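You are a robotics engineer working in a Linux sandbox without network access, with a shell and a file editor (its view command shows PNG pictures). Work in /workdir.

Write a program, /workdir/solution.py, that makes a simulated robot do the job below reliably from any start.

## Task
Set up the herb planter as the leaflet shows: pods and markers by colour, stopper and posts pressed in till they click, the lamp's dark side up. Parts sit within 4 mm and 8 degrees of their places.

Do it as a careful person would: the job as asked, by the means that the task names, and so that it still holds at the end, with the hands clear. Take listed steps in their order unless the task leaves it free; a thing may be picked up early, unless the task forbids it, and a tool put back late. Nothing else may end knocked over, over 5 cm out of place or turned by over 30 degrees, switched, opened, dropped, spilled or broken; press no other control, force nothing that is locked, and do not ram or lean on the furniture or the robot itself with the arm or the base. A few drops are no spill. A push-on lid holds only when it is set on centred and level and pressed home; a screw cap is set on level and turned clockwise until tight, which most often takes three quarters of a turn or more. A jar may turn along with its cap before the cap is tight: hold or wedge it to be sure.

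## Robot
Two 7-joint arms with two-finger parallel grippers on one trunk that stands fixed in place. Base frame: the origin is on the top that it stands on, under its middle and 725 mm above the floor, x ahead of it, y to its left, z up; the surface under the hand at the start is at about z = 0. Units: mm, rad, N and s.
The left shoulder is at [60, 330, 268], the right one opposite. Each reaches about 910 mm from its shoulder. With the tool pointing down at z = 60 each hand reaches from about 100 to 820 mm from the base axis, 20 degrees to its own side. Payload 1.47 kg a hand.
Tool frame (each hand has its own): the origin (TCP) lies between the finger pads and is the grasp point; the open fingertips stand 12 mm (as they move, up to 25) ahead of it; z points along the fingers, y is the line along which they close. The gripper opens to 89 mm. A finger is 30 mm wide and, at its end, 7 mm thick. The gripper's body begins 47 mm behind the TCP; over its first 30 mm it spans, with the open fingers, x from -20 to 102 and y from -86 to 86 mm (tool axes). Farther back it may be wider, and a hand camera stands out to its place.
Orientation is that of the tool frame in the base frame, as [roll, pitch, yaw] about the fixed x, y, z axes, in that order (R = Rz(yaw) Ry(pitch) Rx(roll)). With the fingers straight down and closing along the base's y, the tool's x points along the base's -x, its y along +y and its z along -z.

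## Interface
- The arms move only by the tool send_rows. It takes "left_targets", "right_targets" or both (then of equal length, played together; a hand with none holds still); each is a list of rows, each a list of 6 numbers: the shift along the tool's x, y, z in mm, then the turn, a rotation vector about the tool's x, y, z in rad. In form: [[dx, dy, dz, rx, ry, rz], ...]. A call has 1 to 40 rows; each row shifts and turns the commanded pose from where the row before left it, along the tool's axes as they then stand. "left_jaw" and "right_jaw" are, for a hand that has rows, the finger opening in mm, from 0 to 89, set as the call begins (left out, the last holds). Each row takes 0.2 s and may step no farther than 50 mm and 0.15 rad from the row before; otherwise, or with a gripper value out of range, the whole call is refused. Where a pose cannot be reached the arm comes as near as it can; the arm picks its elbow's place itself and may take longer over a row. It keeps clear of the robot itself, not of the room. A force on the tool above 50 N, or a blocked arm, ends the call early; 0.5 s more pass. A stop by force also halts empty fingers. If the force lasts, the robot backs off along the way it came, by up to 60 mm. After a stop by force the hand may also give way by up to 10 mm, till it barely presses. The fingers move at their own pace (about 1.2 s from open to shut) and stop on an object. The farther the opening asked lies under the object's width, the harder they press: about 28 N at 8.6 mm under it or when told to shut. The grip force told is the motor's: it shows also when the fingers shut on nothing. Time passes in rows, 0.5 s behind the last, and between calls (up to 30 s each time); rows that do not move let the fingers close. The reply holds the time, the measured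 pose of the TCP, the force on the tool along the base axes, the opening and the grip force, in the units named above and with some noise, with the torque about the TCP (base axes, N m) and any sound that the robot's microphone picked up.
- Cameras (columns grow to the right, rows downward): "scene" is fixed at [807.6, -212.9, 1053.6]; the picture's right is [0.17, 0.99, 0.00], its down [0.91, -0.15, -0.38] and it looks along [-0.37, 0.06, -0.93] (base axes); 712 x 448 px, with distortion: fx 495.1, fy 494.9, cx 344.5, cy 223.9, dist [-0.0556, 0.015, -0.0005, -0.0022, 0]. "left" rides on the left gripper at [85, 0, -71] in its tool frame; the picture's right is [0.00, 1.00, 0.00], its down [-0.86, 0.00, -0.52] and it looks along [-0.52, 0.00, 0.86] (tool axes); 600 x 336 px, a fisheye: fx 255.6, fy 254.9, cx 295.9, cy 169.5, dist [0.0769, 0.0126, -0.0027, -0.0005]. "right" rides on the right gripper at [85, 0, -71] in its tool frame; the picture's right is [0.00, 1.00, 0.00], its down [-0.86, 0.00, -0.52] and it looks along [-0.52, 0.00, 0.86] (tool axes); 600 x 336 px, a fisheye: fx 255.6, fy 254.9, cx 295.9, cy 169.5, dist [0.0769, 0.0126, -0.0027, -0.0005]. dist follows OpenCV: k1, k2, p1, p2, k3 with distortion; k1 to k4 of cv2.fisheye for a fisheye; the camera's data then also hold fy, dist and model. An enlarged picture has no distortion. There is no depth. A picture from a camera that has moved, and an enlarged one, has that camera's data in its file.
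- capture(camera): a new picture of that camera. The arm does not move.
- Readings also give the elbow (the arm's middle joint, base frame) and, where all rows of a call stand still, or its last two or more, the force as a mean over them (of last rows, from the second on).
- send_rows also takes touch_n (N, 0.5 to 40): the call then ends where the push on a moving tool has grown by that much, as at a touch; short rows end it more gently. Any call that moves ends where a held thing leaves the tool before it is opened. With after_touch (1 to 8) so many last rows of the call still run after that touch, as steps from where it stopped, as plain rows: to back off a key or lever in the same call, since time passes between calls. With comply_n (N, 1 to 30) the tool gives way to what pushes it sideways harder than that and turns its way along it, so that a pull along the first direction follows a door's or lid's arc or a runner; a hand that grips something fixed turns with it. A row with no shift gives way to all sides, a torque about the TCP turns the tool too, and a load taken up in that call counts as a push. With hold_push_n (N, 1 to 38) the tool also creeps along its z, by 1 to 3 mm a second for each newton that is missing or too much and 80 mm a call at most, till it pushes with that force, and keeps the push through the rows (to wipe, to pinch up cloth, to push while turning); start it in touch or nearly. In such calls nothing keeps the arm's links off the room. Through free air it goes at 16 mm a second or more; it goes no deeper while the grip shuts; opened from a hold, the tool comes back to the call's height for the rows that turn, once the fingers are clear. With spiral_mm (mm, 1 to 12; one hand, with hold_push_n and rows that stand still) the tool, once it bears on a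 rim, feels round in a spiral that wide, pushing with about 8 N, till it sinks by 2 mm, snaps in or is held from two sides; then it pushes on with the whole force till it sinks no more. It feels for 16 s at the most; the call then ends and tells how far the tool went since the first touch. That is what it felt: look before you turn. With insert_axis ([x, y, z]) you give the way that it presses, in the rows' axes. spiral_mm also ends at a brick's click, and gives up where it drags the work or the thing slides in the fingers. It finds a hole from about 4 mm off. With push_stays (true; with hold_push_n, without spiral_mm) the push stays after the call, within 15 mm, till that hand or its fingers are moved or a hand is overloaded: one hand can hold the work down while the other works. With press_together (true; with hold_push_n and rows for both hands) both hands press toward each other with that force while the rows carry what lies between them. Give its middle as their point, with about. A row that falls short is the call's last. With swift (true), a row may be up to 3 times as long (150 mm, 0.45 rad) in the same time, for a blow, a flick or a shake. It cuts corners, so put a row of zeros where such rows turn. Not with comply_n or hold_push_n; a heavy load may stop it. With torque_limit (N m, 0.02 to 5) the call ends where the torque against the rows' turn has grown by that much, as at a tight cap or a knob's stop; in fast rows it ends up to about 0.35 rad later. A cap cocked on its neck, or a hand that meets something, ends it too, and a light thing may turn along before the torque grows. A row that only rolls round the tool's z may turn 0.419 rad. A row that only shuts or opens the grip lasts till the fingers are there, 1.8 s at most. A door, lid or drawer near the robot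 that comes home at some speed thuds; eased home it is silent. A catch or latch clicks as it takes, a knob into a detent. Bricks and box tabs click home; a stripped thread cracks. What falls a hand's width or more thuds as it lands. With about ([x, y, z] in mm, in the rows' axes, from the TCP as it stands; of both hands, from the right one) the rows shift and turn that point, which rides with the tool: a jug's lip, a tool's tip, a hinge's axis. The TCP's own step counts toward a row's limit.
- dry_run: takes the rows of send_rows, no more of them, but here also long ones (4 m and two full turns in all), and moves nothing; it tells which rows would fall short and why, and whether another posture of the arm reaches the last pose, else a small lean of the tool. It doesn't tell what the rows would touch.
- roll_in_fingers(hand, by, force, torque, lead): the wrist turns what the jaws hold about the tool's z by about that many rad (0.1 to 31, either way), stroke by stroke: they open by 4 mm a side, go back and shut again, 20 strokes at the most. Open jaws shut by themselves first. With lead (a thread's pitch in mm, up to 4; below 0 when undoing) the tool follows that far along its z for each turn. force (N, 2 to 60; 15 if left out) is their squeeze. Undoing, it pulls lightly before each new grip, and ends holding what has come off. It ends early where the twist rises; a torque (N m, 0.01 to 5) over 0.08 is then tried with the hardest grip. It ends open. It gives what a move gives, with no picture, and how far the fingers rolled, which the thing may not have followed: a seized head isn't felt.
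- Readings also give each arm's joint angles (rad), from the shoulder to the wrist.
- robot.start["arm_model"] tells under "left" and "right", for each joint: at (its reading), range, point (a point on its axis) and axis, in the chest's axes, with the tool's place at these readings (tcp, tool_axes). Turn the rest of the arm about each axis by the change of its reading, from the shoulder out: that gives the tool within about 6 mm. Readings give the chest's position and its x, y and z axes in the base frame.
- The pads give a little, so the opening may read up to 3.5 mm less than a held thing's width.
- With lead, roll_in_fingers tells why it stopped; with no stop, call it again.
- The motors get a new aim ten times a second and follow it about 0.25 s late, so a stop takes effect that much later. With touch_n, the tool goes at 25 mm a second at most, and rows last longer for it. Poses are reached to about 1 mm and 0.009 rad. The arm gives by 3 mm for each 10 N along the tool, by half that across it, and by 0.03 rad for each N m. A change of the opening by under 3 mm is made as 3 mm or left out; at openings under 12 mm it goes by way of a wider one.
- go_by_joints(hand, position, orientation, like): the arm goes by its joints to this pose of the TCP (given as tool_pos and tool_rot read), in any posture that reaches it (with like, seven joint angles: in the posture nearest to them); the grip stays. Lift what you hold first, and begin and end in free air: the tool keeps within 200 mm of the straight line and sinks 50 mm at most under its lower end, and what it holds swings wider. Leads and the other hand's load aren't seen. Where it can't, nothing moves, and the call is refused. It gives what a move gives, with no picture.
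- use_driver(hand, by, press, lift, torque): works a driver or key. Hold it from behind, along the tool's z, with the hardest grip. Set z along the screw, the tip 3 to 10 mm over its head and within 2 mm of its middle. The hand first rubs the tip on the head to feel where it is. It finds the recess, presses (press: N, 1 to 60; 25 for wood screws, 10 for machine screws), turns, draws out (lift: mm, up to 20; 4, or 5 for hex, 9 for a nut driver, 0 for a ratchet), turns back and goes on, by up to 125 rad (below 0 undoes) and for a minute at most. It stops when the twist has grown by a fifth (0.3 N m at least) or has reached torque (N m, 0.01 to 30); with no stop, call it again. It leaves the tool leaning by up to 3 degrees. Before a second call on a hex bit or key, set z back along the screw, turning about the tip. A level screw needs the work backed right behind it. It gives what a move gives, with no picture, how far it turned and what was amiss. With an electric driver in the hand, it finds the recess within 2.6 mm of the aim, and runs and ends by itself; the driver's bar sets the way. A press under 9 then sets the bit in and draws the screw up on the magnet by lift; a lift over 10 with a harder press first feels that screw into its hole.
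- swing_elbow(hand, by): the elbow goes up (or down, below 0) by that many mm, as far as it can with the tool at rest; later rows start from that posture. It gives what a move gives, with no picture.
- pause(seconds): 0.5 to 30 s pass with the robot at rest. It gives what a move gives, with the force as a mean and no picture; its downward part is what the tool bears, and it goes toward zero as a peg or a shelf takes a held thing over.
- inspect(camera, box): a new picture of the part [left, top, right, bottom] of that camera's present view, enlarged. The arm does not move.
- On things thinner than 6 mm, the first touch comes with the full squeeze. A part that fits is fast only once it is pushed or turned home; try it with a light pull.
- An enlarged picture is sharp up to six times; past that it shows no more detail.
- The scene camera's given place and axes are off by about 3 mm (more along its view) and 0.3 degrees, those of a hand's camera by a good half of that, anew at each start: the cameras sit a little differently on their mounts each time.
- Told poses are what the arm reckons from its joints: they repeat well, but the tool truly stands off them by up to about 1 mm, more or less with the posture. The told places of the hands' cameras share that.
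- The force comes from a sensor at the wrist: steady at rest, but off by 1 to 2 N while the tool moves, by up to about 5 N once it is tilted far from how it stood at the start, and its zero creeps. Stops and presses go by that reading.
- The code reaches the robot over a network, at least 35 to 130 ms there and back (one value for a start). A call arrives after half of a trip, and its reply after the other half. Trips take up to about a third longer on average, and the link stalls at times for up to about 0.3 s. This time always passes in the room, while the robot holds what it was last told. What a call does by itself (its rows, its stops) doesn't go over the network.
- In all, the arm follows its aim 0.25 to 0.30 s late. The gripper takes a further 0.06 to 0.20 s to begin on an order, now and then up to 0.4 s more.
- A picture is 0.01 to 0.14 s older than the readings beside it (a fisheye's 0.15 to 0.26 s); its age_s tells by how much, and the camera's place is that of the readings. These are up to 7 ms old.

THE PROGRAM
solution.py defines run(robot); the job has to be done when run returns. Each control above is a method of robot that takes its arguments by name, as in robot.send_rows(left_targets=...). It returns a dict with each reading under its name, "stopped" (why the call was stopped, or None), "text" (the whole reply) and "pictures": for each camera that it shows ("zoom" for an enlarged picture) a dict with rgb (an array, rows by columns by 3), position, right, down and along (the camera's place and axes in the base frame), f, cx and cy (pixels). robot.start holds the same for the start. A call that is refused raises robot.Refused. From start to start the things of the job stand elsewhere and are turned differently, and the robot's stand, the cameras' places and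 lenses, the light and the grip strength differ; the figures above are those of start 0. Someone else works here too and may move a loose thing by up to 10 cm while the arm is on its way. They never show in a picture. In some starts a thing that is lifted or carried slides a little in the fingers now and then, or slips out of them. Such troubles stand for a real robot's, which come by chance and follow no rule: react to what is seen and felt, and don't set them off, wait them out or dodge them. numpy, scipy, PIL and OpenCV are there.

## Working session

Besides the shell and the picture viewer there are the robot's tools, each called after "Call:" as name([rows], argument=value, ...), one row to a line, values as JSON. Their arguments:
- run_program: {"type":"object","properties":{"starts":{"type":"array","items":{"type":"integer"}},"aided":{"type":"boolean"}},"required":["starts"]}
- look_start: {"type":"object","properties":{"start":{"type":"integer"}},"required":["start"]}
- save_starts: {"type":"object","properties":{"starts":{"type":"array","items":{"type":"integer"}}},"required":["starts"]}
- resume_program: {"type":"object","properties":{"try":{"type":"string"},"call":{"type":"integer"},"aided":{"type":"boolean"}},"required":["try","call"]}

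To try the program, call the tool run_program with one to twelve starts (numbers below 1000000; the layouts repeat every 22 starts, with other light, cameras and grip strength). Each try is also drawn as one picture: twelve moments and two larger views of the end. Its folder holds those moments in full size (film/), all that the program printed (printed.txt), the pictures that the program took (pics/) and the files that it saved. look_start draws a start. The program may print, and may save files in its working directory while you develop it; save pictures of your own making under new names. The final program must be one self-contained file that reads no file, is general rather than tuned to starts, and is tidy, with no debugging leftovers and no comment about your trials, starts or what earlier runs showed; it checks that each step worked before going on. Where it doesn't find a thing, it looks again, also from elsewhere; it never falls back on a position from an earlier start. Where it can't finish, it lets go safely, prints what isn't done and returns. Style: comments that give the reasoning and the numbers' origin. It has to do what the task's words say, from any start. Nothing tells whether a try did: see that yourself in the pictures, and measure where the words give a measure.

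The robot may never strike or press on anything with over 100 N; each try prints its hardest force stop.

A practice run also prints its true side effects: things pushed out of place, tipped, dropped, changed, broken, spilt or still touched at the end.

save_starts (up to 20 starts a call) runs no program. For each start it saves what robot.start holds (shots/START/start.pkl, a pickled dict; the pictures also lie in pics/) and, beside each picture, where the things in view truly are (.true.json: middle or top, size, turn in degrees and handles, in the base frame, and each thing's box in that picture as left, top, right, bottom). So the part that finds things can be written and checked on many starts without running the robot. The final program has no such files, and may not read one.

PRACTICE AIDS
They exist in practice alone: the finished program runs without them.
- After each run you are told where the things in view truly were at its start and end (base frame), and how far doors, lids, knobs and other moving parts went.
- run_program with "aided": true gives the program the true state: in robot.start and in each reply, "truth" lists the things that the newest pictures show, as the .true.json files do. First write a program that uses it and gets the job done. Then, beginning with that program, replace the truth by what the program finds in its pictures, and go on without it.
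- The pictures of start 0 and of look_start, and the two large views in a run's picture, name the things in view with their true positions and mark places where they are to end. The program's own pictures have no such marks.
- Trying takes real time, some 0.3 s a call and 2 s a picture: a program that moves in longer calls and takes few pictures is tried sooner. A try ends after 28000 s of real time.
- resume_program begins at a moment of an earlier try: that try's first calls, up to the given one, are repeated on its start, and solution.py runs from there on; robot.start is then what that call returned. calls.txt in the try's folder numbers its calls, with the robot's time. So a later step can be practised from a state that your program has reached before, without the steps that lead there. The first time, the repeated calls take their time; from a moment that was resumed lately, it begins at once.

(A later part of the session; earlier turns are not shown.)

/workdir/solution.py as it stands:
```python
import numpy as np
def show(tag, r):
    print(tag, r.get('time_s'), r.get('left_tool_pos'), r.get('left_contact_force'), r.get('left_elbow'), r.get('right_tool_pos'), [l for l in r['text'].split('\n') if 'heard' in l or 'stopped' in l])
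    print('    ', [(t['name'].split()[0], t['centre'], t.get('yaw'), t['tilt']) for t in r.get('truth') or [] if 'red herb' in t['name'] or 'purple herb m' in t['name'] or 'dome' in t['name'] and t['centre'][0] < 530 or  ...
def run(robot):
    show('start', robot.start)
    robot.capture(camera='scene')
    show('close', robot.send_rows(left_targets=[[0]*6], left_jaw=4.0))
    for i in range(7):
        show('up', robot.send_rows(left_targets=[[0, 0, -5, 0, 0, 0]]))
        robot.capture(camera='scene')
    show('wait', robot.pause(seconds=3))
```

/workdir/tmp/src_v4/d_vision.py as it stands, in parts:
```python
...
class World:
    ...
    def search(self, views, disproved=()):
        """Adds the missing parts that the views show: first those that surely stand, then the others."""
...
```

```bash
cd /workdir && cp final_v4.py solution.py && cat src/d_vision.py
```

```text
# ---------------------------------------------------------------------------------------- seeing

# How far a fit may move a pose (standard deviations along and about the three axes).
STANDING = np.array([30, 30, 0.03, 0.0003, 0.0003, 0.3])
LOOSE = np.array([30, 30, 2.0, 0.3, 0.3, 0.3])
FREE = np.array([30, 30, 30, 0.3, 0.3, 0.3])
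UNMOVED = np.array([1.5, 1.5, 0.7, 0.002, 0.002, 0.01])


def camera_pose(picture):
    return pose(picture["position"], np.array([picture["right"], picture["down"], picture["along"]], float).T)


class View:
    """An enlarged picture (these have no distortion), with the solids of the robot that hide parts of it."""

    def __init__(self, picture, mount_error, robot_solids):
        self.image = cv2.GaussianBlur(np.asarray(picture["rgb"], np.float32), (0, 0), 0.8)
        self.told = camera_pose(picture)
        self.camera = self.told @ mount_error
        self.focal, self.centre = picture["f"], np.array([picture["cx"], picture["cy"]])
        self.robot_solids = robot_solids

    @property
    def eye(self):
        return self.camera[:3, 3]

    def pixels(self, points):
        local = (points - self.eye) @ self.camera[:3, :3]
        return local[..., :2] * (self.focal / np.maximum(local[..., 2:], 1)) + self.centre

    def border(self, points):
        """How many pixels inside the picture the points lie."""
        pixels = self.pixels(points)
        return np.minimum(pixels, self.image.shape[1::-1] - pixels).min(-1)

    def at_height(self, pixels, z):
        rays = np.c_[(pixels - self.centre) / self.focal, np.ones(len(pixels))] @ self.camera[:3, :3].T
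        return self.eye + rays * (z - self.eye[2]) / np.minimum(rays[:, 2:], -0.01)

    def pixel_size(self, point):
        return max(1.0, (point - self.eye) @ self.camera[:3, 2]) / self.focal

    def colours(self, points):
        """The colours at a table of points."""
        return cv2.remap(self.image, self.pixels(points).astype(np.float32), None, cv2.INTER_LINEAR,
                         borderMode=cv2.BORDER_REPLICATE)

    def colours_when_shifted(self, points, shifts):
        """The same as [point, shift]. Searches spend their time here, hence the single precision."""
        points, shifts = (np.float32(v @ self.camera[:3, :3]).T for v in (points - self.eye, shifts))
        x, y, z = points[:, :, None] + np.ascontiguousarray(shifts)[:, None]
        scale, (cx, cy) = float(self.focal) / z, self.centre.tolist()
        return cv2.remap(self.image, x * scale + cx, y * scale + cy, cv2.INTER_NEAREST,
                         borderMode=cv2.BORDER_REPLICATE)

    def mask(self, colour):
        hsv = cv2.cvtColor(self.image / 255, cv2.COLOR_RGB2HSV)
        hsv[..., 0] = (hsv[..., 0] + 30) % 360 - 30
        return cv2.inRange(hsv, *np.array(COLOURS[colour], float).T) > 0

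    def edges(self, shape, T, others):
        """The edge samples that show: their points, the directions out across them, and their tones."""
        pixel = self.pixel_size(apply(T, shape.middle))
        near = shape.edges if T[2, 3] < PLANTER_TOP else shape.edges_on_planter
        edges = near if pixel < 0.55 else shape.edges_from_afar
        sight = unit(apply(inverse(T), self.eye) - edges[:, 0])
        facing = np.einsum("nij,nj->ni", edges[:, 3:5], sight)
        shown = np.where(edges[:, 4].any(1), (facing[:, 0] > 0) != (facing[:, 1] > 0), facing[:, 0] > 0.2)
        edges, sight = edges[shown], sight[shown]
        across = unit(np.cross(edges[:, 1], sight))
        across *= np.sign((across * edges[:, 2]).sum(1, keepdims=True))
        points = apply(T, edges[:, 0])
        # Other things are taken a little larger, so that their own edges are not mistaken for these.
        shown = (self.border(points) > 4) & ~(others + self.robot_solids).hide(points, self.eye, -3 * pixel)
        if len(shape.solids.half) > 1:
            shown &= ~shape.solids.moved(T).hide(points, self.eye, shrink=1.1)
        return points[shown], across[shown] @ T[:3, :3].T, edges[shown, 5:].transpose(0, 2, 1)

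    def offsets(self, shape, T, others, reach):
        """Looks across each edge sample for its step in tone, up to `reach` mm or 3 pixels away.

        Gives the samples' points and directions, how far out the step lies, how clear it is (0 to 1),
        and how exact such an offset is.
        """
        points, across, tones = self.edges(shape, T, others)
        pixel = self.pixel_size(apply(T, shape.middle))
        noise = max(0.35, 0.7 * pixel)
        if len(points) == 0:
            return points, across, np.zeros(0), np.zeros(0), noise
        step = 0.7 * pixel
        reach = max(reach, 3 * pixel)
        count = int(reach / step) + 3
        out = np.arange(-count, count + 1) * step
        colours = self.colours(points[:, None] + out[:, None] * across[:, None])
        light = np.clip(colours.max((1, 2), keepdims=True) / 160, 0.33, 1)  # in shadow, all steps are smaller
        profile = colours @ tones / light
        drop = (profile[:, :-4] - profile[:, 4:]).max(2)
        before, here, after, out = drop[:, :-2], drop[:, 1:-1], drop[:, 2:], out[3:-3]
        clear = np.clip(here, 0, 1.5) * ((here >= before) & (here > after))
        best = np.arange(len(points)), (clear * (1 - 0.5 * (out / reach) ** 2)).argmax(1)
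        bend = np.minimum(before[best] - 2 * here[best] + after[best], -1e-6)
        offset = out[best[1]] + step * np.clip(0.5 * (before[best] - after[best]) / bend, -0.5, 0.5)
        return points, across, offset, np.clip(1.25 * clear[best] - 0.25, 0, 1), noise

    def agreement(self, shape, T, known):
        """The share of the edges found at pose T; those that only tell of the `known` direction do not count."""
        _, across, offsets, clear, _ = self.offsets(shape, T, Solids(), 2.0)
        weights = np.minimum(1, 3 - 3 * (across @ known) ** 2)
        return weights @ (clear * np.exp(-0.5 * (offsets / 0.9) ** 2)) / (weights.sum() + 0.5)


class Fit(Thing):
    """A shape's pose, moved from a guess until its edges lie on those in the views.

    `freedom` holds the guess's standard deviations, in the axes and about the origin of `frame`.
    Afterwards `share` is the part of the edges that was found, and `evidence` adds up found less
    missing samples, so that of two poses the one that explains more of the picture wins.
    """

    def __init__(self, shape, guess, views, others, freedom, frame=None, reach=5.0):
        frame = pose(apply(guess, shape.middle)) if frame is None else frame
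        axes, change = frame[:3, :3], np.zeros(6)
        super().__init__(shape, guess)
        for reach in np.geomspace(reach, 1.5, 5):
            rows, offsets, clear, noise = [], [], [], []
            for view in views:
                points, across, *found = view.offsets(shape, self.pose, others, reach)
                arms = apply(inverse(frame), points) - change[:3]
                rows.append(np.c_[across @ axes, np.cross(arms, across @ axes), np.ones(len(points))])
                for pile, values in zip((offsets, clear, noise), found):
                    pile.append(np.broadcast_to(values, len(points)))
            rows, offsets, clear, noise = (np.concatenate(pile) for pile in (rows, offsets, clear, noise))
            # Blur and light swell an outline a little; a seventh unknown keeps that from passing for nearness.
            step = robust_step(rows, offsets, clear / noise ** 2, np.maximum(noise, reach / 4),
                               [*freedom, 0.2], np.r_[change, 0])
            change += step[:6]
            self.pose = frame @ pose(change[:3], turn(change[3:])) @ inverse(frame) @ guess
        found = clear * np.exp(-0.5 * ((offsets - rows @ step) / (1.5 * noise)) ** 2)
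        self.samples = len(found)
        self.share, self.evidence = found.sum() / max(len(found), 12), (found - 0.5).sum()
        # A cylinder's outline is much the same either way up, so a fallen pose has to be clearly better.
        fallen = max(0.0, self.tilt - 0.6) * (shape is not STOPPER)
        self.merit = self.evidence - min(11, 3 + 0.04 * self.samples) * fallen


def robust_step(rows, offsets, weights, scale, freedom, change):
    """A least squares step in which offsets far beyond `scale` count little."""
    step, prior = np.zeros(len(change)), 1 / np.asarray(freedom) ** 2
    for widen in (3, 1.5, 1, 1):
        # Neighbouring samples share their errors, so about four of them count as one.
        w = weights / 4 / (1 + ((offsets - rows @ step) / (2 * widen * scale)) ** 2) ** 2
        step = np.linalg.solve((rows.T * w) @ rows + np.diag(prior), rows.T @ (w * offsets) - prior * change)
    return step


def best_shift(shape, T, shifts, views, others):
    """Tries pose T at each of the shifts, by the step in tone across some of its edge samples."""
    scores = 0
    for view in views:
        points, across, tones = view.edges(shape, T, others)
        if len(points) < 8:
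            return -np.inf, T
        some = np.linspace(0, len(points) - 1, min(len(points), 48)).astype(int)
        probe = 0.8 * shape.grain * across[some]
        inside, outside = (view.colours_when_shifted(points[some] + side * probe, shifts) for side in (-1, 1))
        steps = (inside - outside) @ tones[some].astype(np.float32)
        scores += np.tanh(0.7 * np.maximum(steps[..., 0], steps[..., 1])).mean(0)
    return scores.max(), shifted(T, shifts[scores.argmax()])


def best_fit(shape, guesses, views, others, freedom, count=4, frame=None):
    """Fits the best few of the (score, pose) guesses and keeps the one with the most evidence."""
    guesses = sorted(guesses, key=lambda guess: -guess[0])[:count]
    fits = [Fit(shape, T, views, others, freedom, frame, 2 * shape.grain) for _, T in guesses]
    return max(fits, key=lambda fit: fit.merit)


def find_in_fingers(kind, T, pads, view, was_pushed):
    """The pose of a part that was last at T. It can slide down; if it was pushed, also up, or turn about the pads."""
    if kind in MARKERS.values() and angle(view.eye - pads[:3, 3], T[:3, 2]) < 0.35:
        return Thing(kind, T)  # its plate hides its stem, so the picture has nothing to tell
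    closing = pads[:3, 1]
    down = unit(closing * closing[2] - Z)

    def slid(way, by):
        return shifted(pads @ pose(R=turn(by * Y)) @ inverse(pads) @ T, way * down)

    def worth(change):
        """One picture leaves much open, so a change has to show the more clearly the larger it is."""
        way, by = change
        doubt = 0.1 * (way != 0) + 0.004 * abs(way) + 0.1 * (abs(by) > 0.02) + 0.5 * abs(by)
        return view.agreement(kind, slid(way, by), closing) - doubt

    ways = np.arange(-15 if was_pushed else 0, 21, 1.5)
    turns = np.linspace(-0.3, 0.3, 41 if kind.size[2] > 60 else 21)  # steps that move its end by about 1 mm
    if not was_pushed and kind is not LAMP:  # only the lamp is long and heavy enough to turn by its weight
        turns = [0.0]
    guess = slid(*max(itertools.product(ways, turns), key=worth))
    return Fit(kind, guess, [view], Solids(), [0.3, 0.2, 0.4, 0.003, 0.01, 0.003], pads, 2)


def find_in_seat(kind, home, views, others):
    """The pose of a part that has been put at `home`: there, unless a raised or tipped pose fits clearly better."""
    there = Fit(kind, home, views, others, [1.0, 1.0, 0.7, 0.015, 0.015, 0.03])
    pivot = home @ pose(12 * Z)
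    tipped = [pivot @ pose(-12 * Z, turn(lean)) for lean in radial(around(6), min(0.2, 12 / kind.size.max()))]
    guesses = [(0, T) for T in tipped + [shifted(home, z * Z) for z in (0, 5, 10, 15, 25)]]
    other = best_fit(kind, guesses, views, others, [0.7, 0.7, 3, 0.1, 0.1, 0.2], len(guesses), pivot)
    return other if other.share > there.share + 0.15 else there


def turns_about_z(shape, R=np.eye(3), span=2 * np.pi):
    """R turned about the vertical in steps that move the shape's ends by about two grains."""
    if shape.is_round and abs(R[2, 2]) > 0.99:
        return [R]
    count = int(np.ceil(span * shape.size.max() / 2 / (2.5 * shape.grain)))
    return [turn(a * Z) @ R for a in np.arange(count) * span / count]


def blobs(view, mask, spacing):
    """The pixels of each patch of a mask, thinned out to about `spacing` mm."""
    # Highlights, lettering and a pod's seed hole leave gaps of up to 14 mm in a patch.
    gap = int(7 / view.pixel_size(view.at_height(view.centre[None], 40)[0])) * 2 + 1
    mask = cv2.erode(cv2.dilate(mask.astype(np.uint8), np.ones((gap + 4, gap + 4))), np.ones((gap, gap)))
    count, labels, stats, middles = cv2.connectedComponentsWithStats(mask)
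    for label in range(1, count):
        left, top, width, height, area = stats[label]
        step = spacing / view.pixel_size(view.at_height(middles[[label]], 40)[0])
        grid = np.mgrid[left:left + width - 1:step, top:top + height - 1:step].reshape(2, -1).T
        grid = grid[labels[grid[:, 1].round().astype(int), grid[:, 0].round().astype(int)] == label]
        if len(grid) >= 6 and area > 50:
            yield grid


def find_planter(view):
    seeds = [view.at_height(pixels, BOARD_TOP + PLANTER_TOP) for pixels in blobs(view, view.mask("pale"), 6)]
    seeds = [places[(places[:, 0] > 0) & (norm(places, axis=1) < 1000)] for places in seeds]
    seeds = [(places, places.mean(0)) for places in seeds if len(places) > 150]  # a fifth of its top at least
    guesses = [best_shift(PLANTER, pose(middle - R @ PLANTER.spot, R), places - middle, [view], Solids())
               for places, middle in seeds for R in turns_about_z(PLANTER)]
    return best_fit(PLANTER, guesses, [view], Solids(), STANDING, 8) if guesses else None


def find_around(shape, centre, reach, turns, view, others):
    """Looks for a large thing at all places within `reach` of a point."""
    steps = np.arange(-reach, reach + 1, shape.grain)
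    shifts = np.array(list(itertools.product(steps, steps, [0.0])))
    guesses = [best_shift(shape, pose(centre, R), shifts, [view], others) for R in turns]
    return best_fit(shape, guesses, [view], others, STANDING)


def either_end_first(fit, views, others):
    """A cylinder's outline does not tell its ends apart, so its marks are also tried the other way round."""
    flipped = fit.pose @ pose(2 * fit.shape.middle, turn(np.pi * X))
    return max(fit, Fit(fit.shape, flipped, views, others, LOOSE), key=lambda fit: fit.merit)


def find_perched(kind, middle, views, others):
    """The pose of a squat part within 30 mm of a point. It may rest on anything, so this takes two views."""
    shifts = np.array(list(itertools.product(np.arange(-30, 31, 4.0), repeat=3)))
    turns = [R for tilt in np.linspace(0, np.pi, 9) for R in turns_about_z(kind, turn(tilt * X))]
    guesses = [best_shift(kind, pose(middle - R @ kind.middle, R), shifts, views, others) for R in turns]
    return either_end_first(best_fit(kind, guesses, views, others, FREE, 10), views, others)


def calibrate(views, planter, others, camera_freedom, planter_freedom):
    """How a camera sits on its mount, and the planter's pose, from views of the planter."""
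    change, start = np.zeros(12), planter
    for reach in (12, 8, 5, 3, 2, 1.5, 1.5):
        mount_error = pose(change[:3], turn(change[3:6]))
        planter = pose(start[:3, 3] + change[6:9], turn(change[9:]) @ start[:3, :3])
        rows, offsets, weights = [], [], []
        for view in views:
            view.camera = view.told @ mount_error
            points, across, offset, clear, noise = view.offsets(PLANTER, planter, others, reach)
            axes = view.camera[:3, :3]
            rows.append(np.c_[-across @ axes, -np.cross(points - view.eye, across) @ axes,
                              across, np.cross(points - planter[:3, 3], across)])
            offsets.append(offset)
            weights.append(clear / noise ** 2)
        change += robust_step(*map(np.concatenate, (rows, offsets, weights)), reach / 4,
                              np.r_[camera_freedom, planter_freedom], change)
    return mount_error, planter


KIT = {LAMP: 1, BASKET: 3, **dict.fromkeys(PODS.values(), 1), STOPPER: 1, **dict.fromkeys(MARKERS.values(), 1),
       DOME: 3, POST: 2}
TABLE = box((-1500, 1500), (-1500, 1500), (-200, 0))
MAST = cylinder(62, 0, 210) + cylinder(30, 210, 1000)
SURE, LIKELY, DOUBTFUL = 0.75, 0.5, 0.4  # shares of a part's edges that have to be found


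class World:
    """What is known to stand on the table."""

    def __init__(self, planter, board, leaflet, table_outline):
        self.planter, self.board, self.leaflet, self.table_outline = planter, board, leaflet, table_outline
        self.parts, self.empty_holders = [], []
        self.vanished = []  # parts that were not where they should have been
        self.dropped = set()  # kinds of which one has left the fingers, and may now lie anywhere

    def solids(self, *without):
        things = [self.planter, self.leaflet, *self.parts]
        holders = sum((seat.kind.holder.moved(seat.pose) for seat in self.empty_holders), MAST)
        return sum((thing.solids for thing in things if thing not in without), holders)

    def missing(self, kind):
        return KIT[kind] - sum(part.kind is kind for part in self.parts)

    def forget(self, part):
        self.parts.remove(part)
        self.vanished.append(part)

    def move_planter(self, T):
        self.planter.pose = T
        for part in self.parts:
            if part.seat:
                part.pose = part.seat.pose

    def on_table(self, points, margin):
        corners = self.table_outline
        inward = unit(np.cross(Z, np.roll(corners, -1, 0) - corners))
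        return (points @ inward.T - (corners * inward).sum(1)).min(1) > margin

    def in_work_area(self, points, margin):
        """The parts are laid out on and beside the board, and may be moved by 100 mm or roll a little."""
        return self.on_table(points, margin) & (self.board.margin(points) > margin - 230)

    def work_area(self):
        """Points 30 mm apart, just above the board and the table round it."""
        places = np.array(list(itertools.product(range(0, 1001, 30), range(-900, 901, 30), [30.0])))
        return places[self.in_work_area(places, -30)]

    def places(self, kind, view, pixels, height):
        """The points that the pixels show, if they lie at this height above whatever a part can rest on."""
        places = view.at_height(pixels, height)
        for support in [self.board] + [self.planter] * (kind in self.dropped):
            higher = view.at_height(pixels, height + support.pose[2, 3] + support.shape.size[2])
            places = np.where(support.margin(higher)[:, None] > 0, higher, places)
        return places

    def guesses(self, shape, R, view, pixels, others, level=True):
        """For each turn of R about the vertical, the best of the places where the pixels could show the shape."""
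        height = shape.spot @ R[2] - (shape.points @ R[2]).min()
        if shape is not shape.bare:
            places = view.at_height(pixels, BOARD_TOP + height)
        elif level:
            places = self.places(shape, view, pixels, height)
        else:
            places = view.at_height(pixels, height)
            places = places[np.abs(self.board.margin(places) + 15) < 25]
        if len(places) == 0:
            return []
        middle = places[np.argmin(norm(places - places.mean(0), axis=1))]
        return [best_shift(shape, pose(middle - R @ shape.spot, R), places - middle, [view], others)
                for R in turns_about_z(shape, R, np.pi if R[2, 2] > 0.99 else 2 * np.pi)]

    def standing(self, kind, views, pixels, others):
        shape = kind.with_holder
        return best_fit(shape, self.guesses(shape, np.eye(3), views[0], pixels, others), views, others, STANDING)

    def anyhow(self, kind, views, pixels, others):
        """The best reading of some pixels of the first view as a part that stands, leans or lies."""
        standing = self.standing(kind, views, pixels, others)
        if not kind.is_squat and kind not in self.dropped:  # any long edge would pass for a lying post
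            return standing
        tilts = (0, np.pi / 2, np.pi) if kind.is_squat else (0,) if kind is LAMP else (np.pi / 2,)
        turns = [turn(tilt * X) for tilt in tilts] + ON_EDGE.get(kind, [])
        guesses = [guess for R in turns for guess in self.guesses(kind, R, views[0], pixels, others)]
        if kind.is_squat:  # half on the board, half on the table
            guesses += self.guesses(kind, turn(0.38 * X), views[0], pixels, others, level=False)
        loose = best_fit(kind, guesses, views, others, LOOSE, 10)
        if kind.is_round:
            loose = either_end_first(loose, views, others)
        nearly_standing = loose.tilt < 0.15 and abs(loose.middle[2] - standing.middle[2]) < 4
        return standing if standing.merit > loose.merit - (20 if nearly_standing else 4) else loose

    def unexplained(self, kind, view, pixels, others):
        """Those of the pixels that lie where the part can be, and do not show a known thing."""
        places = self.places(kind, view, pixels, kind.spot[2] - kind.with_holder.points[:, 2].min())
        keep = self.on_table(places, -30) if kind in self.dropped else self.in_work_area(places, -30)
        keep[keep] = ~(others + view.robot_solids).hide(places[keep], view.eye, shrink=-3.0)
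        return pixels[keep]

    def patches(self, kind, views):
        """The patches in a part's colour, each from a view that shows it well; large ones are cut up."""
        for view in views:
            for pixels in blobs(view, view.mask(kind.colour), kind.grain):
                pixels = self.unexplained(kind, view, pixels, self.solids())
                if len(pixels) < 6:
                    continue
                places = view.at_height(pixels, BOARD_TOP + kind.spot[2]) - (kind.spot - kind.middle)
                central = view.border(places) >= np.max([other.border(places) for other in views], 0)
                cells = (places - places.min(0))[:, :2] // max(90, kind.size[0]) @ [1, 100]
                for cell in np.unique(cells[central]):
                    yield view, pixels[cells == cell]

    def plausible(self, part):
        """Enough of a found part has to show, its holder has to be on the board, and it has to have room."""
        core = apply(part.pose, 0.8 * part.kind.points + 0.2 * part.kind.middle)
        return (part.samples >= 24 + 12 * min(part.tilt, 1) and self.on_table(part.middle[None], -5)[0]
                and (part.shape is part.kind or self.board.margin(part.middle) > 0)
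                and all(other.solids.clearance(core) > -1 for other in (self.planter, self.leaflet, *self.parts)))

    def search(self, views, disproved=()):
        """Adds the missing parts that the views show: first those that surely stand, then the others."""
        for read, enough in ((self.standing, SURE), (self.anyhow, LIKELY)):
            for kind in filter(self.missing, KIT):
                found = [(read(kind, [view], pixels, self.solids()), view, pixels)
                         for view, pixels in self.patches(kind, views)]
                while found and self.missing(kind):
                    found.sort(key=lambda entry: entry[0].merit + 0.2 * entry[0].samples)  # half hidden ones last
                    part, view, pixels = found.pop()
                    seen_before = any(old.kind is kind and norm(old.middle - part.middle) < 10 for old in disproved)
                    if part.share > enough and not seen_before and self.plausible(part):
                        self.parts.append(part)
                        rest = self.unexplained(kind, view, pixels, self.solids())
                        if len(rest) >= 6:
                            found.append((read(kind, [view], rest, self.solids()), view, rest))

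    def update(self, whole, tiles, held):
        """Follows the planter if it has moved, drops the parts that are gone and seeks the missing ones."""
        planter, others = self.planter, self.solids(self.planter)
        if Fit(PLANTER, planter.pose, tiles, others, UNMOVED).share < SURE:
            found = find_around(PLANTER, planter.pose[:3, 3], 130, turns_about_z(PLANTER), whole, Solids())
            if found.merit > Fit(PLANTER, planter.pose, [whole], Solids(), UNMOVED).merit + 5:
                self.move_planter(found.pose)
        for part in [part for part in self.parts if not part.seat and part not in held]:
            found = Fit(part.shape, part.pose, tiles, self.solids(part), UNMOVED)
            if found.samples >= 24 and found.share < LIKELY:
                self.parts.remove(part)
        self.search(tiles, disproved=self.vanished)


def find_world(view):
    """The planter, the board under it, the leaflet behind that, and the table's outline; None if unsure."""
    planter = find_planter(view)
    if planter is None or planter.share < LIKELY:
        return None
    board = find_around(BOARD, planter.middle * [1, 1, 0], 200, turns_about_z(BOARD, span=np.pi), view, planter.solids)
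    if board.pose[:3, 1] @ board.middle > 0:
        board.pose = board.pose @ spin(np.pi)  # its y now points to the robot's side
    turns = [board.pose[:3, :3] @ turn(a * Z) @ turn(LEAFLET_SLOPE * X) for a in np.arange(-0.6, 0.61, 0.05)]
    leaflet = find_around(LEAFLET, apply(board.pose, [0, 220, 0]), 250, turns, view, planter.solids)
    wood = cv2.morphologyEx(view.mask("wood").astype(np.uint8), cv2.MORPH_OPEN, np.ones((5, 5), np.uint8))
    contour = max(cv2.findContours(wood, cv2.RETR_EXTERNAL, cv2.CHAIN_APPROX_SIMPLE)[0], key=cv2.contourArea)
    hull = cv2.convexHull(view.at_height(contour[:, 0], 0)[:, :2].astype(np.float32))[:, 0]
    return World(planter, board, leaflet, np.c_[hull, np.zeros(len(hull))])


def read_leaflet(leaflet, view):
    """The herbs' colours, counted from the stopper, in the panel "from above" at the sheet's lower right."""
    panel = np.stack(np.meshgrid(np.arange(10, 200.0), np.arange(16, 81.0), [0.0]), -1)[:, :, 0]
    picture = view.colours(apply(leaflet.pose, panel))
    picture /= np.percentile(picture, 80, (0, 1))  # the paper is taken as white
    hue, saturation, brightness = cv2.split(cv2.cvtColor(picture, cv2.COLOR_RGB2HSV))
    along = {}
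    for colour in ("blue", *HERBS):
        low, high = COLOURS[colour][0]
        shown = ((hue - low) % 360 < high - low) & (saturation > 0.15) & (brightness > 0.5)
        if shown.sum() < 60:  # each disc covers about 300 square mm
            return None
        along[colour] = np.median(panel[shown, 0])
    return sorted(HERBS, key=lambda herb: abs(along[herb] - along["blue"]))
```

```bash
cd /workdir && cat src/a_head.py && cat tmp/lib.py && cat dev/drop2.py && cat tmp/t7.py
```

```text
"""Sets up the herb planter in the leaflet's order: baskets, pods, domes, markers, stopper, posts, lamp.

Every thing has a small model made of boxes, cylinders and the edges that show in a picture. The scene
camera finds the things, the hand cameras measure them again just before each grasp and each insertion,
and the same models tell which grasps and paths are free. A part that lies or leans is stood up first.
Each part is checked in its place before the next one is fetched.

Lengths are in mm, angles in rad, forces in N. A pose is a 4 x 4 matrix in the base frame.
"""
import itertools
import re
from collections import namedtuple
from contextlib import contextmanager
from functools import lru_cache

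import cv2
import numpy as np

import sys,glob,pickle,time
sys.path.insert(0,'/workdir/tmp')
from mm import *
for _f in sorted(glob.glob('/workdir/src/[a-z]_*.py')): exec(compile(open(_f).read(),_f,'exec'),globals())
np.set_printoptions(precision=2,suppress=True,linewidth=160)
def shape_of(n):
    w=n.split()
    if 'pod' in w: return PODS[w[0]]
    if 'marker' in w: return MARKERS[w[0]]
    return dict(planter=PLANTER,basket=BASKET,dome=DOME,lamp=LAMP,stopper=STOPPER,post=POST)[w[-1]]
def true_pose(t): return pose(list(t['centre'][:2])+[t['foot_top_z'][0] if 'foot_top_z' in t else 12],turn(np.radians(t.get('yaw',0))*Z))
def draw(view,items,others=Solids(),crop=None,scale=1):
    im=np.ascontiguousarray(view.image.clip(0,255).astype(np.uint8))
    im=cv2.resize(im,None,fx=scale,fy=scale,interpolation=cv2.INTER_CUBIC)
    for sh,T in items:
        p,a,o,c,n=view.offsets(sh,T,others,1.5)
        for uv,oo,cc in zip(view.pixels(p),o,c):
            g=cc*np.exp(-.5*(oo/1.5/n)**2)
            cv2.circle(im,tuple((((uv+.5)*scale-.5)*16).astype(int)),20,(0,255,255) if g>.5 else (255,0,255),-1,cv2.LINE_AA,4)
    if crop is not None:
        u,v=(view.pixels(crop[0])*scale).astype(int); r=int(crop[1]/view.pixel_size(crop[0])*scale)
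        im=cv2.getRectSubPix(im,(2*r,2*r),(float(u),float(v)))
    return im
sys.path.insert(0,'/workdir/dev'); import cam0
class FView(View):
    def __init__(s,p,*a): View.__init__(s,p,*a); s.p=dict(p)
    def pixels(s,P):
        s.p.update(position=s.eye,right=s.camera[:3,0],down=s.camera[:3,1],along=s.camera[:3,2]); return cam0.project(s.p,P)
def tune(make,params,cases,freedom,iters=4,reach=2.0):
    """cases: list of [views,pose,others]; joint fit of shape params"""
    names=list(params); p=np.array([params[n] for n in names],float)
    for it in range(iters):
        sh=make(**dict(zip(names,p))); dP=[]
        for i in range(len(p)):
            for e in (1e-4,-1e-4):
                q=p.copy(); q[i]+=e; s2=make(**dict(zip(names,q)))
                if s2.edges.shape==sh.edges.shape: break
            dP.append((s2.edges[:,0]-sh.edges[:,0])/e)
        dP=np.array(dP); H=np.eye(len(p))*.3; g=np.zeros(len(p)); sh_=[]
        for c in cases:
            f=Fit(sh,c[1],c[0],c[2],freedom,reach=3); c[1]=T=f.pose; sh_.append(f.share); A=[];b=[];w=[]
            for v in c[0]:
                P,a,o,cl,n=v.offsets(sh,T,c[2],reach)
                if not len(P): continue
                idx=norm(apply(inverse(T),P)[:,None]-sh.edges[None,:,0],axis=2).argmin(1)
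                A.append(np.c_[np.einsum('pnj,nj->np',dP[:,idx],a@T[:3,:3]),a,np.cross(P-apply(T,sh.middle),a)]);b.append(o);w.append(cl/n**2/(1+(o/1.2)**2)**2/4)
            if not A: continue
            A,b,w=map(np.concatenate,(A,b,w)); M=(A.T*w)@A; r=A.T@(w*b); m=len(p)
            K=M[:m,m:]@np.linalg.inv(M[m:,m:]+np.diag(1/np.array(freedom)**2)); H+=M[:m,:m]-K@M[m:,:m]; g+=r[:m]-K@r[m:]
        p+=np.linalg.solve(H,g)
    print(sh.name,len(cases),'share',np.round(np.percentile(sh_,[0,50,100]),2),' '.join(f'{n}={v:.2f}±{s:.2f}' for n,v,s in zip(names,p,np.sqrt(np.diag(np.linalg.inv(H))))))
    return sh
import json
def loadpic(f):
    j=json.load(open(f[:-4]+'.json')); j['rgb']=cv2.imread(f)[:,:,::-1]; return j
def undist(p):
    K=np.array([[p['f'],0,p['cx']],[0,p['fy'],p['cy']],[0,0,1]]); K2=K.copy(); K2[1,1]=p['f']
    q=dict(p); q['rgb']=cv2.undistort(np.ascontiguousarray(p['rgb']),K,np.array(p['dist']),None,K2); return q
def report(W,truth):
    out=[]; left=list(W.parts)
    for t in truth:
        if t['name']=='herb planter': continue
        c=[p for p in left if p.kind is shape_of(t['name'])]
        p=min(c,key=lambda p:norm(p.middle-t['centre']),default=None)
        if p is None or norm(p.middle-t['centre'])>25: out.append(f"MISSED {t['name']} {t['centre']} tilt {t['tilt']}"); continue
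        left.remove(p); e=norm(p.middle-t['centre'])
        if e>4 or abs(np.degrees(p.tilt)-t['tilt'])>5 or p.share<.65: out.append(f"{p.kind.name} e{e:.0f} tilt {np.degrees(p.tilt):.0f}/{t['tilt']} s{p.share:.2f}/{p.samples}")
    return '; '.join(out+[f"extra {p.kind.name} {apply(inverse(W.board.pose),p.middle).round()} t{p.tilt:.1f} s{p.share:.2f}/{p.samples}" for p in left])
def wire(im,view,solids,col=(0,0,255),scale=1):
    for T,h,r in zip(solids.poses,solids.half,solids.is_round):
        base=radial(around(24),1) if r else np.array([[1,1,0],[1,-1,0],[-1,-1,0],[-1,1,0]])
        lo,hi=[(view.pixels(apply(T,(base+z*Z)*h))*scale*16).clip(-1e6,1e6).astype(np.int32) for z in(-1,1)]
        cv2.polylines(im,[lo,hi]+([] if r else list(np.stack([lo,hi],1))),True,col,1,cv2.LINE_AA,4)
    return im
def why(P,a,T,op):
    pts=gripper(round(max(op,a.opening)))[1]
    if a.load: pts=np.vstack([pts,apply(a.load_pose,a.load.kind.points)])
    S=P.obstacles(a)+P.ground(); S2=S.only(norm(S.poses[:,:2,3]-a.shoulder[:2],axis=1)>1)
    for nm,sh in (('up',a.shaft(a.aim,a.joints)),('down',a.shaft(T,a.posture(T)))):
        print('     ',nm,' '.join(f'{s.tool[2,3]:.0f}:{S.clearance(apply(s.tool,pts)):.0f}/{S2.clearance(a.links(s.joints),99)-48:.0f}/{s.joints[1]:.1f}' for s in sh))
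def looks(d):
    """yields the logged looks of a run folder, with Views rebuilt"""
    import os
    calls=[l.split() for l in open(d+'/calls.log')]
    ns=[int(c[0]) for c in calls if c[2]=='inspect']; fs=sorted(glob.glob(d+'/pics/*zoom.png'),key=lambda f:int(os.path.basename(f).split('_')[0]))
    pic=dict(zip(ns,fs)); f=open(d+'/looks.pkl','rb'); out=[]
    while True:
        try: out.append(Look(pickle.load(f),pic))
        except EOFError: return out
SH={s.name:s for s in [PLANTER,BOARD,LEAFLET,*KIT]}
def undump(t): return Thing(SH[t[0]].with_holder if t[1] else SH[t[0]],t[2])
class Look:
    def __init__(s,L,pic): s.L,s.pic,s.tag,s.n=L,pic,L['tag'],L['views'][0][0]; s.fits=[undump(t) for t in L['fits']]; s.truth=L['truth']
    def views(s):
        out=[]
        for n,cam,rs in s.L['views']:
            v=View(loadpic(s.pic[n]),np.eye(4),Solids(**rs)); v.camera=cam; out.append(v)
        return out
    def world(s):
        t=[undump(x) for x in s.L['things']]; W=World(*t[:3],s.L['table']); W.parts=t[3:]; W.empty_holders=[Seat(next(k for k in KIT if k.name==a),W.board,b,c) for a,b,c in s.L['holders']] if isinstance(s.L['holders'],list) else []; return W
class R_: pass
def planner_at(d,n):
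    l=[l for l in looks(d) if l.n<=n][-1]; W=l.world(); r=R_(); r.start=pickle.load(open(f'shots/{int(d.split("start")[1])%22}/start.pkl','rb'))
    arms=[Arm(r,s) for s in('left','right')]
    for a,(s,T,lp,j,op) in zip(arms,l.L['arms']):
        a.tool,a.joints,a.opening=T,j,op; a.aim=a.rest if apart(T,a.rest)<3 else T
    P=Planner(W,arms); P.unseen=Solids(); return l,W,arms,P
# practice only: lets go of parts right over their seats
DONE=set(); _ins=Job.insert; RNG=[None]
def _i(self,arm,seat,end):
    if RNG[0] is None: RNG[0] = np.random.default_rng(int(np.sum(self.robot.start['pictures']['scene']['rgb'], dtype=np.int64)))
    w=arm.load.kind.name.split()[-1]
    if w not in DONE and seat.on is self.world.planter and RNG[0].random()<WORDS.get(w,0):
        DONE.add(w); arm.move(shifted(arm.aim,np.r_[RNG[0].normal(0,2,2),-RNG[0].uniform(0,15)])); log('DROP',w,arm.load.middle)
        arm.set_fingers(min(89,arm.opening+8)); arm.move(shifted(arm.aim,60*Z)); arm.set_fingers(0)
        raise Trouble('test drop')
    return _ins(self,arm,seat,end)
Job.insert=_i
from lib import *
from tab import things
class R_: pass
def true_world(k):
    truth=things(k); d=pickle.load(open(f'shots/{k}/start.pkl','rb')); r=R_(); r.start=d
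    arms=[Arm(r,s) for s in('left','right')]
    Lt=true_pose([t for t in truth if t['name']=='grow lamp'][0]); Pt=true_pose([t for t in truth if t['name']=='herb planter'][0])
    B=Thing(BOARD,Lt@pose([0,-85,-52]))
    try: F=pickle.load(open(f'tmp/fix{k}.pkl','rb'))
    except FileNotFoundError:
        ov=View(undist(d['pictures']['scene']),np.eye(4),sum((a.solids(a.joints,a.tool) for a in arms),Solids()))
        L=find_around(LEAFLET,apply(B.pose,[0,220,0]),250,[B.pose[:3,:3]@turn(a*Z)@turn(LEAFLET_SLOPE*X) for a in np.arange(-.6,.61,.05)],ov,Solids())
        F=dict(leaflet=L.pose,table=apply(B.pose,[[-600,-180,0],[420,-180,0],[420,500,0],[-600,500,0]])); pickle.dump(F,open(f'tmp/fix{k}.pkl','wb'))
    W=World(Thing(PLANTER,Pt),B,Thing(LEAFLET,F['leaflet']),F['table'])
    for t in truth:
        if t['name']=='herb planter' or 'post' in t['name']: continue
        sh=shape_of(t['name']).with_holder; T=true_pose(t); c=np.array(t['centre'])
        if t['tilt']>0:
            u=apply(inverse(B.pose),c); o=np.abs(u[:2])-[340,150]; i=o.argmax(); out=B.pose[:3,i]*np.sign(u[i])
            R=turn(np.radians(t['tilt'])*np.cross(Z,out)); T=pose(c-R@sh.middle,R)
        W.parts.append(Thing(sh,T))
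    W.parts+=[Thing(POST.with_holder,Lt@pose([u,30,-40])) for u in(-180,200)]
    for a in arms: a.keep_shoulder_off(W.leaflet); a.aim=a.tool=a.rest; a.joints=a.posture(a.rest)
    return W,arms
if __name__=='__main__':
  for k in (map(int,sys.argv[1:]) if sys.argv[1:] else range(22)):
    W,arms=true_world(k%22)
    if k>=22:
        V=true_world((k//22+k)%22)[0]; M=W.board.pose@inverse(V.board.pose); W.parts=V.parts; W.planter=V.planter
        for q in [W.planter,*W.parts]: q.pose=M@q.pose
    P=Planner(W,arms); P.unseen=Solids(); t0=time.time(); out=[]
    def go(a,T,op):
        for o in arms:
            if o is not a and o.aim is not o.rest and T is not a.rest: go(o,o.rest,60)
        p=P.route(a,T,op)
        if p is None: out.append('NOROUTE'+('rest' if T is a.rest else 'load' if a.load else '')); print('   ',a.side,a.aim[:3,3],T[:3,3]); why(P,a,T,op)
        elif a.load and not a.keeps_posture(p[0][-1].joints,p[1]+p[2]): out.append('j')
        a.aim=a.tool=T; j=a.posture(T); a.joints=a.joints if j is None else j; a.opening=op
    for seat in leaflet_steps(W.planter,HERBS):
        c=[p for p in W.parts if p.kind is seat.kind and not p.seat]
        if not c: out.append('-'); continue
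        p=min(c,key=lambda p:p.tilt+norm(p.middle-seat.pose[:3,3])/1000)
        for it in range(3):
            m=P.next_move(c,seat)
            if not m.arm: out.append(f'FAIL {p.kind.name} {p.middle.round()} {apply(inverse(W.board.pose),p.middle).round()} t{p.tilt:.1f}'); break
            p,st,G,op=m.detail; w=G.width; a=m.arm; sh=P.way_out(p); go(a,backed(m.tool,STAND_OFF),op)
            g=G.tool
            if p.shape is not p.kind: W.empty_holders.append(Seat(p.kind,W.board,inverse(W.board.pose)@p.pose,20.))
            p.shape=p.kind; a.load=p; a.load_pose=inverse(g); a.aim=shifted(m.tool,sh+35*Z); a.opening=w; a.joints=a.follow(a.joints,a.aim)
            pl=P.place(a,Grip(g,w),st,P.obstacles(a))
            go(a,shifted(pl.tool,(st.depth-pl.detail[2,3]+OVER_SEAT)*Z),w); a.load=None; a.aim=backed(pl.tool,STAND_OFF); a.joints=a.follow(a.joints,a.aim); p.pose=st.pose
            l=[int(round(np.degrees(angle(T[:3,2],-Z)))) for T in(m.tool,pl.tool)]
            out.append(a.side[0].upper()+(f'[{p.kind.name[-6:]} {m.cost:.1f} {l[0]}/{l[1]}'+(' stage' if st is not seat else '')+(' shift' if sh.any() else '')+']' if m.cost>2.2 or max(l)>30 or sh.any() else ''))
            if st is seat: break
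        p.pose=seat.pose; p.seat=seat; p.shape=p.kind
    print(k,' '.join(out),round(time.time()-t0,1),flush=True)
```

```bash
cd /workdir && cat > tmp/q2.py <<'E'
import glob,re,collections,numpy as np
S=collections.defaultdict(list)
for f in glob.glob('runs/0[34]*/log.txt'):
    cur=None
    for l in open(f):
        w=l.split()
        if len(w)>3 and w[2]=='=====': cur=w[-1]
        m=re.search(r' (check|fallen) s([\d.]+)/(\d+)(?: \[(.*?)\] ([\d.]+))?',l)
        if m: S[m[1],cur].append((float(m[2]),int(m[3]),np.linalg.norm([float(x) for x in m[4].split()]) if m[4] else 0,float(m[5] or 0)))
for k,v in S.items():
    v=np.array(v); print(k,len(v),'share',np.percentile(v[:,0],[0,1,5,50,100]).round(2),'off',np.percentile(v[:,2],[50,95,99,100]).round(1),'turn',np.percentile(v[:,3],[50,95,99,100]).round(2))
E
python3 tmp/q2.py; grep -h fallen runs/*/log.txt | cut -c1-100 | head -20; ls -d runs/*/pics | wc -l; for d in runs/04[3-7]*; do echo -n "$d:$(ls $d/pics 2>/dev/null| wc -l) "; done; python3 -c "
import cv2,glob
for f in sorted(glob.glob('runs/046_start9/pics/*zoom.png'))[:6]: print(cv2.imread(f).shape)"; grep -n "WELLS\b.*=\|MARKER_HOLES.*=\|POST_HOLES.*=\|FILLER.*=\|PATCH" src/c_models.py
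```

```text
('check', 'basket') 49 share [0.64 0.65 0.82 0.88 0.96] off [0.6 1.5 1.7 1.7] turn [0.   0.02 0.02 0.02]
('check', 'pod') 42 share [0.83 0.83 0.84 0.87 0.92] off [0.8 1.4 1.6 1.7] turn [0.01 0.01 0.01 0.01]
('check', 'dome') 42 share [0.67 0.68 0.75 0.88 0.93] off [0.8 1.6 1.8 1.9] turn [0.01 0.01 0.01 0.01]
('check', 'marker') 75 share [0.51 0.55 0.65 0.83 0.94] off [0.7 2.2 2.9 3.1] turn [0.01 0.03 0.06 0.07]
('check', 'stopper') 58 share [0.75 0.76 0.77 0.86 0.99] off [0.7 3.8 4.4 4.5] turn [0.   0.   0.01 0.01]
('check', 'post') 41 share [0.11 0.12 0.28 0.81 0.88] off [0.3 2.2 3.3 3.5] turn [0.   0.02 0.04 0.04]
('check', 'lamp') 14 share [0.89 0.89 0.9  0.91 0.92] off [0.3 1.4 2.3 2.6] turn [0.   0.01 0.01 0.01]
97 139s fallen s0.76/142 T[-0.3 -0.1 0.7] tilt 1/0
478 593s fallen s0.75/66 T[ 0.3 -0.1 0.8] tilt 1/0
856 1048s fallen s0.71/101 T[-0.6 -0.9 0.9] tilt 0/0 dyaw 179.4
941 1144s fallen s0.64/68 T[ 0.1 -0.1 -6.7] tilt 1/180
319 428s fallen s0.80/101 T[-0.1 -0.6 -0.4] tilt 0/0
90 125s fallen s0.79/141 T[1. 0.3 0.6] tilt 1/0
317 418s fallen s0.10/66 T[ 7. 4.4 -30.1] tilt 0/32
411 522s fallen s0.18/97 T[ 4.5 -13.8 -20.8] tilt 14/37 dyaw -178.1
82
runs/043_start11:126 runs/043_start5:384 runs/044_start265:248 runs/044_start266:264 runs/044_start267:276 runs/044_start268:272 runs/044_start269:246 runs/044_start270:284 runs/044_start271:254 runs/044_start272:252 runs/044_start273:280 runs/044_start274:414 runs/044_start275:258 runs/045_start1:100 runs/045_start10:100 runs/046_start274:268 runs/046_start3:320 runs/046_start9:370 runs/047_start9:18 (449, 712, 3)
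(600, 600, 3)
(600, 600, 3)
(600, 600, 3)
(600, 600, 3)
(600, 600, 3)
121:WELLS = [(-70, -12), (0, -12), (70, -12)]
122:MARKER_HOLES = [(-35, 30), (35, 30), (105, 30)]
123:POST_HOLES = [(-134, 22), (134, 22)]
124:FILLER = (-128, -22)
140:PATCH = Shape("patch of the table", cylinder(110, 0, 30), [np.zeros((0, 7, 3))], grain=12.0)  # fills a hand's view
```

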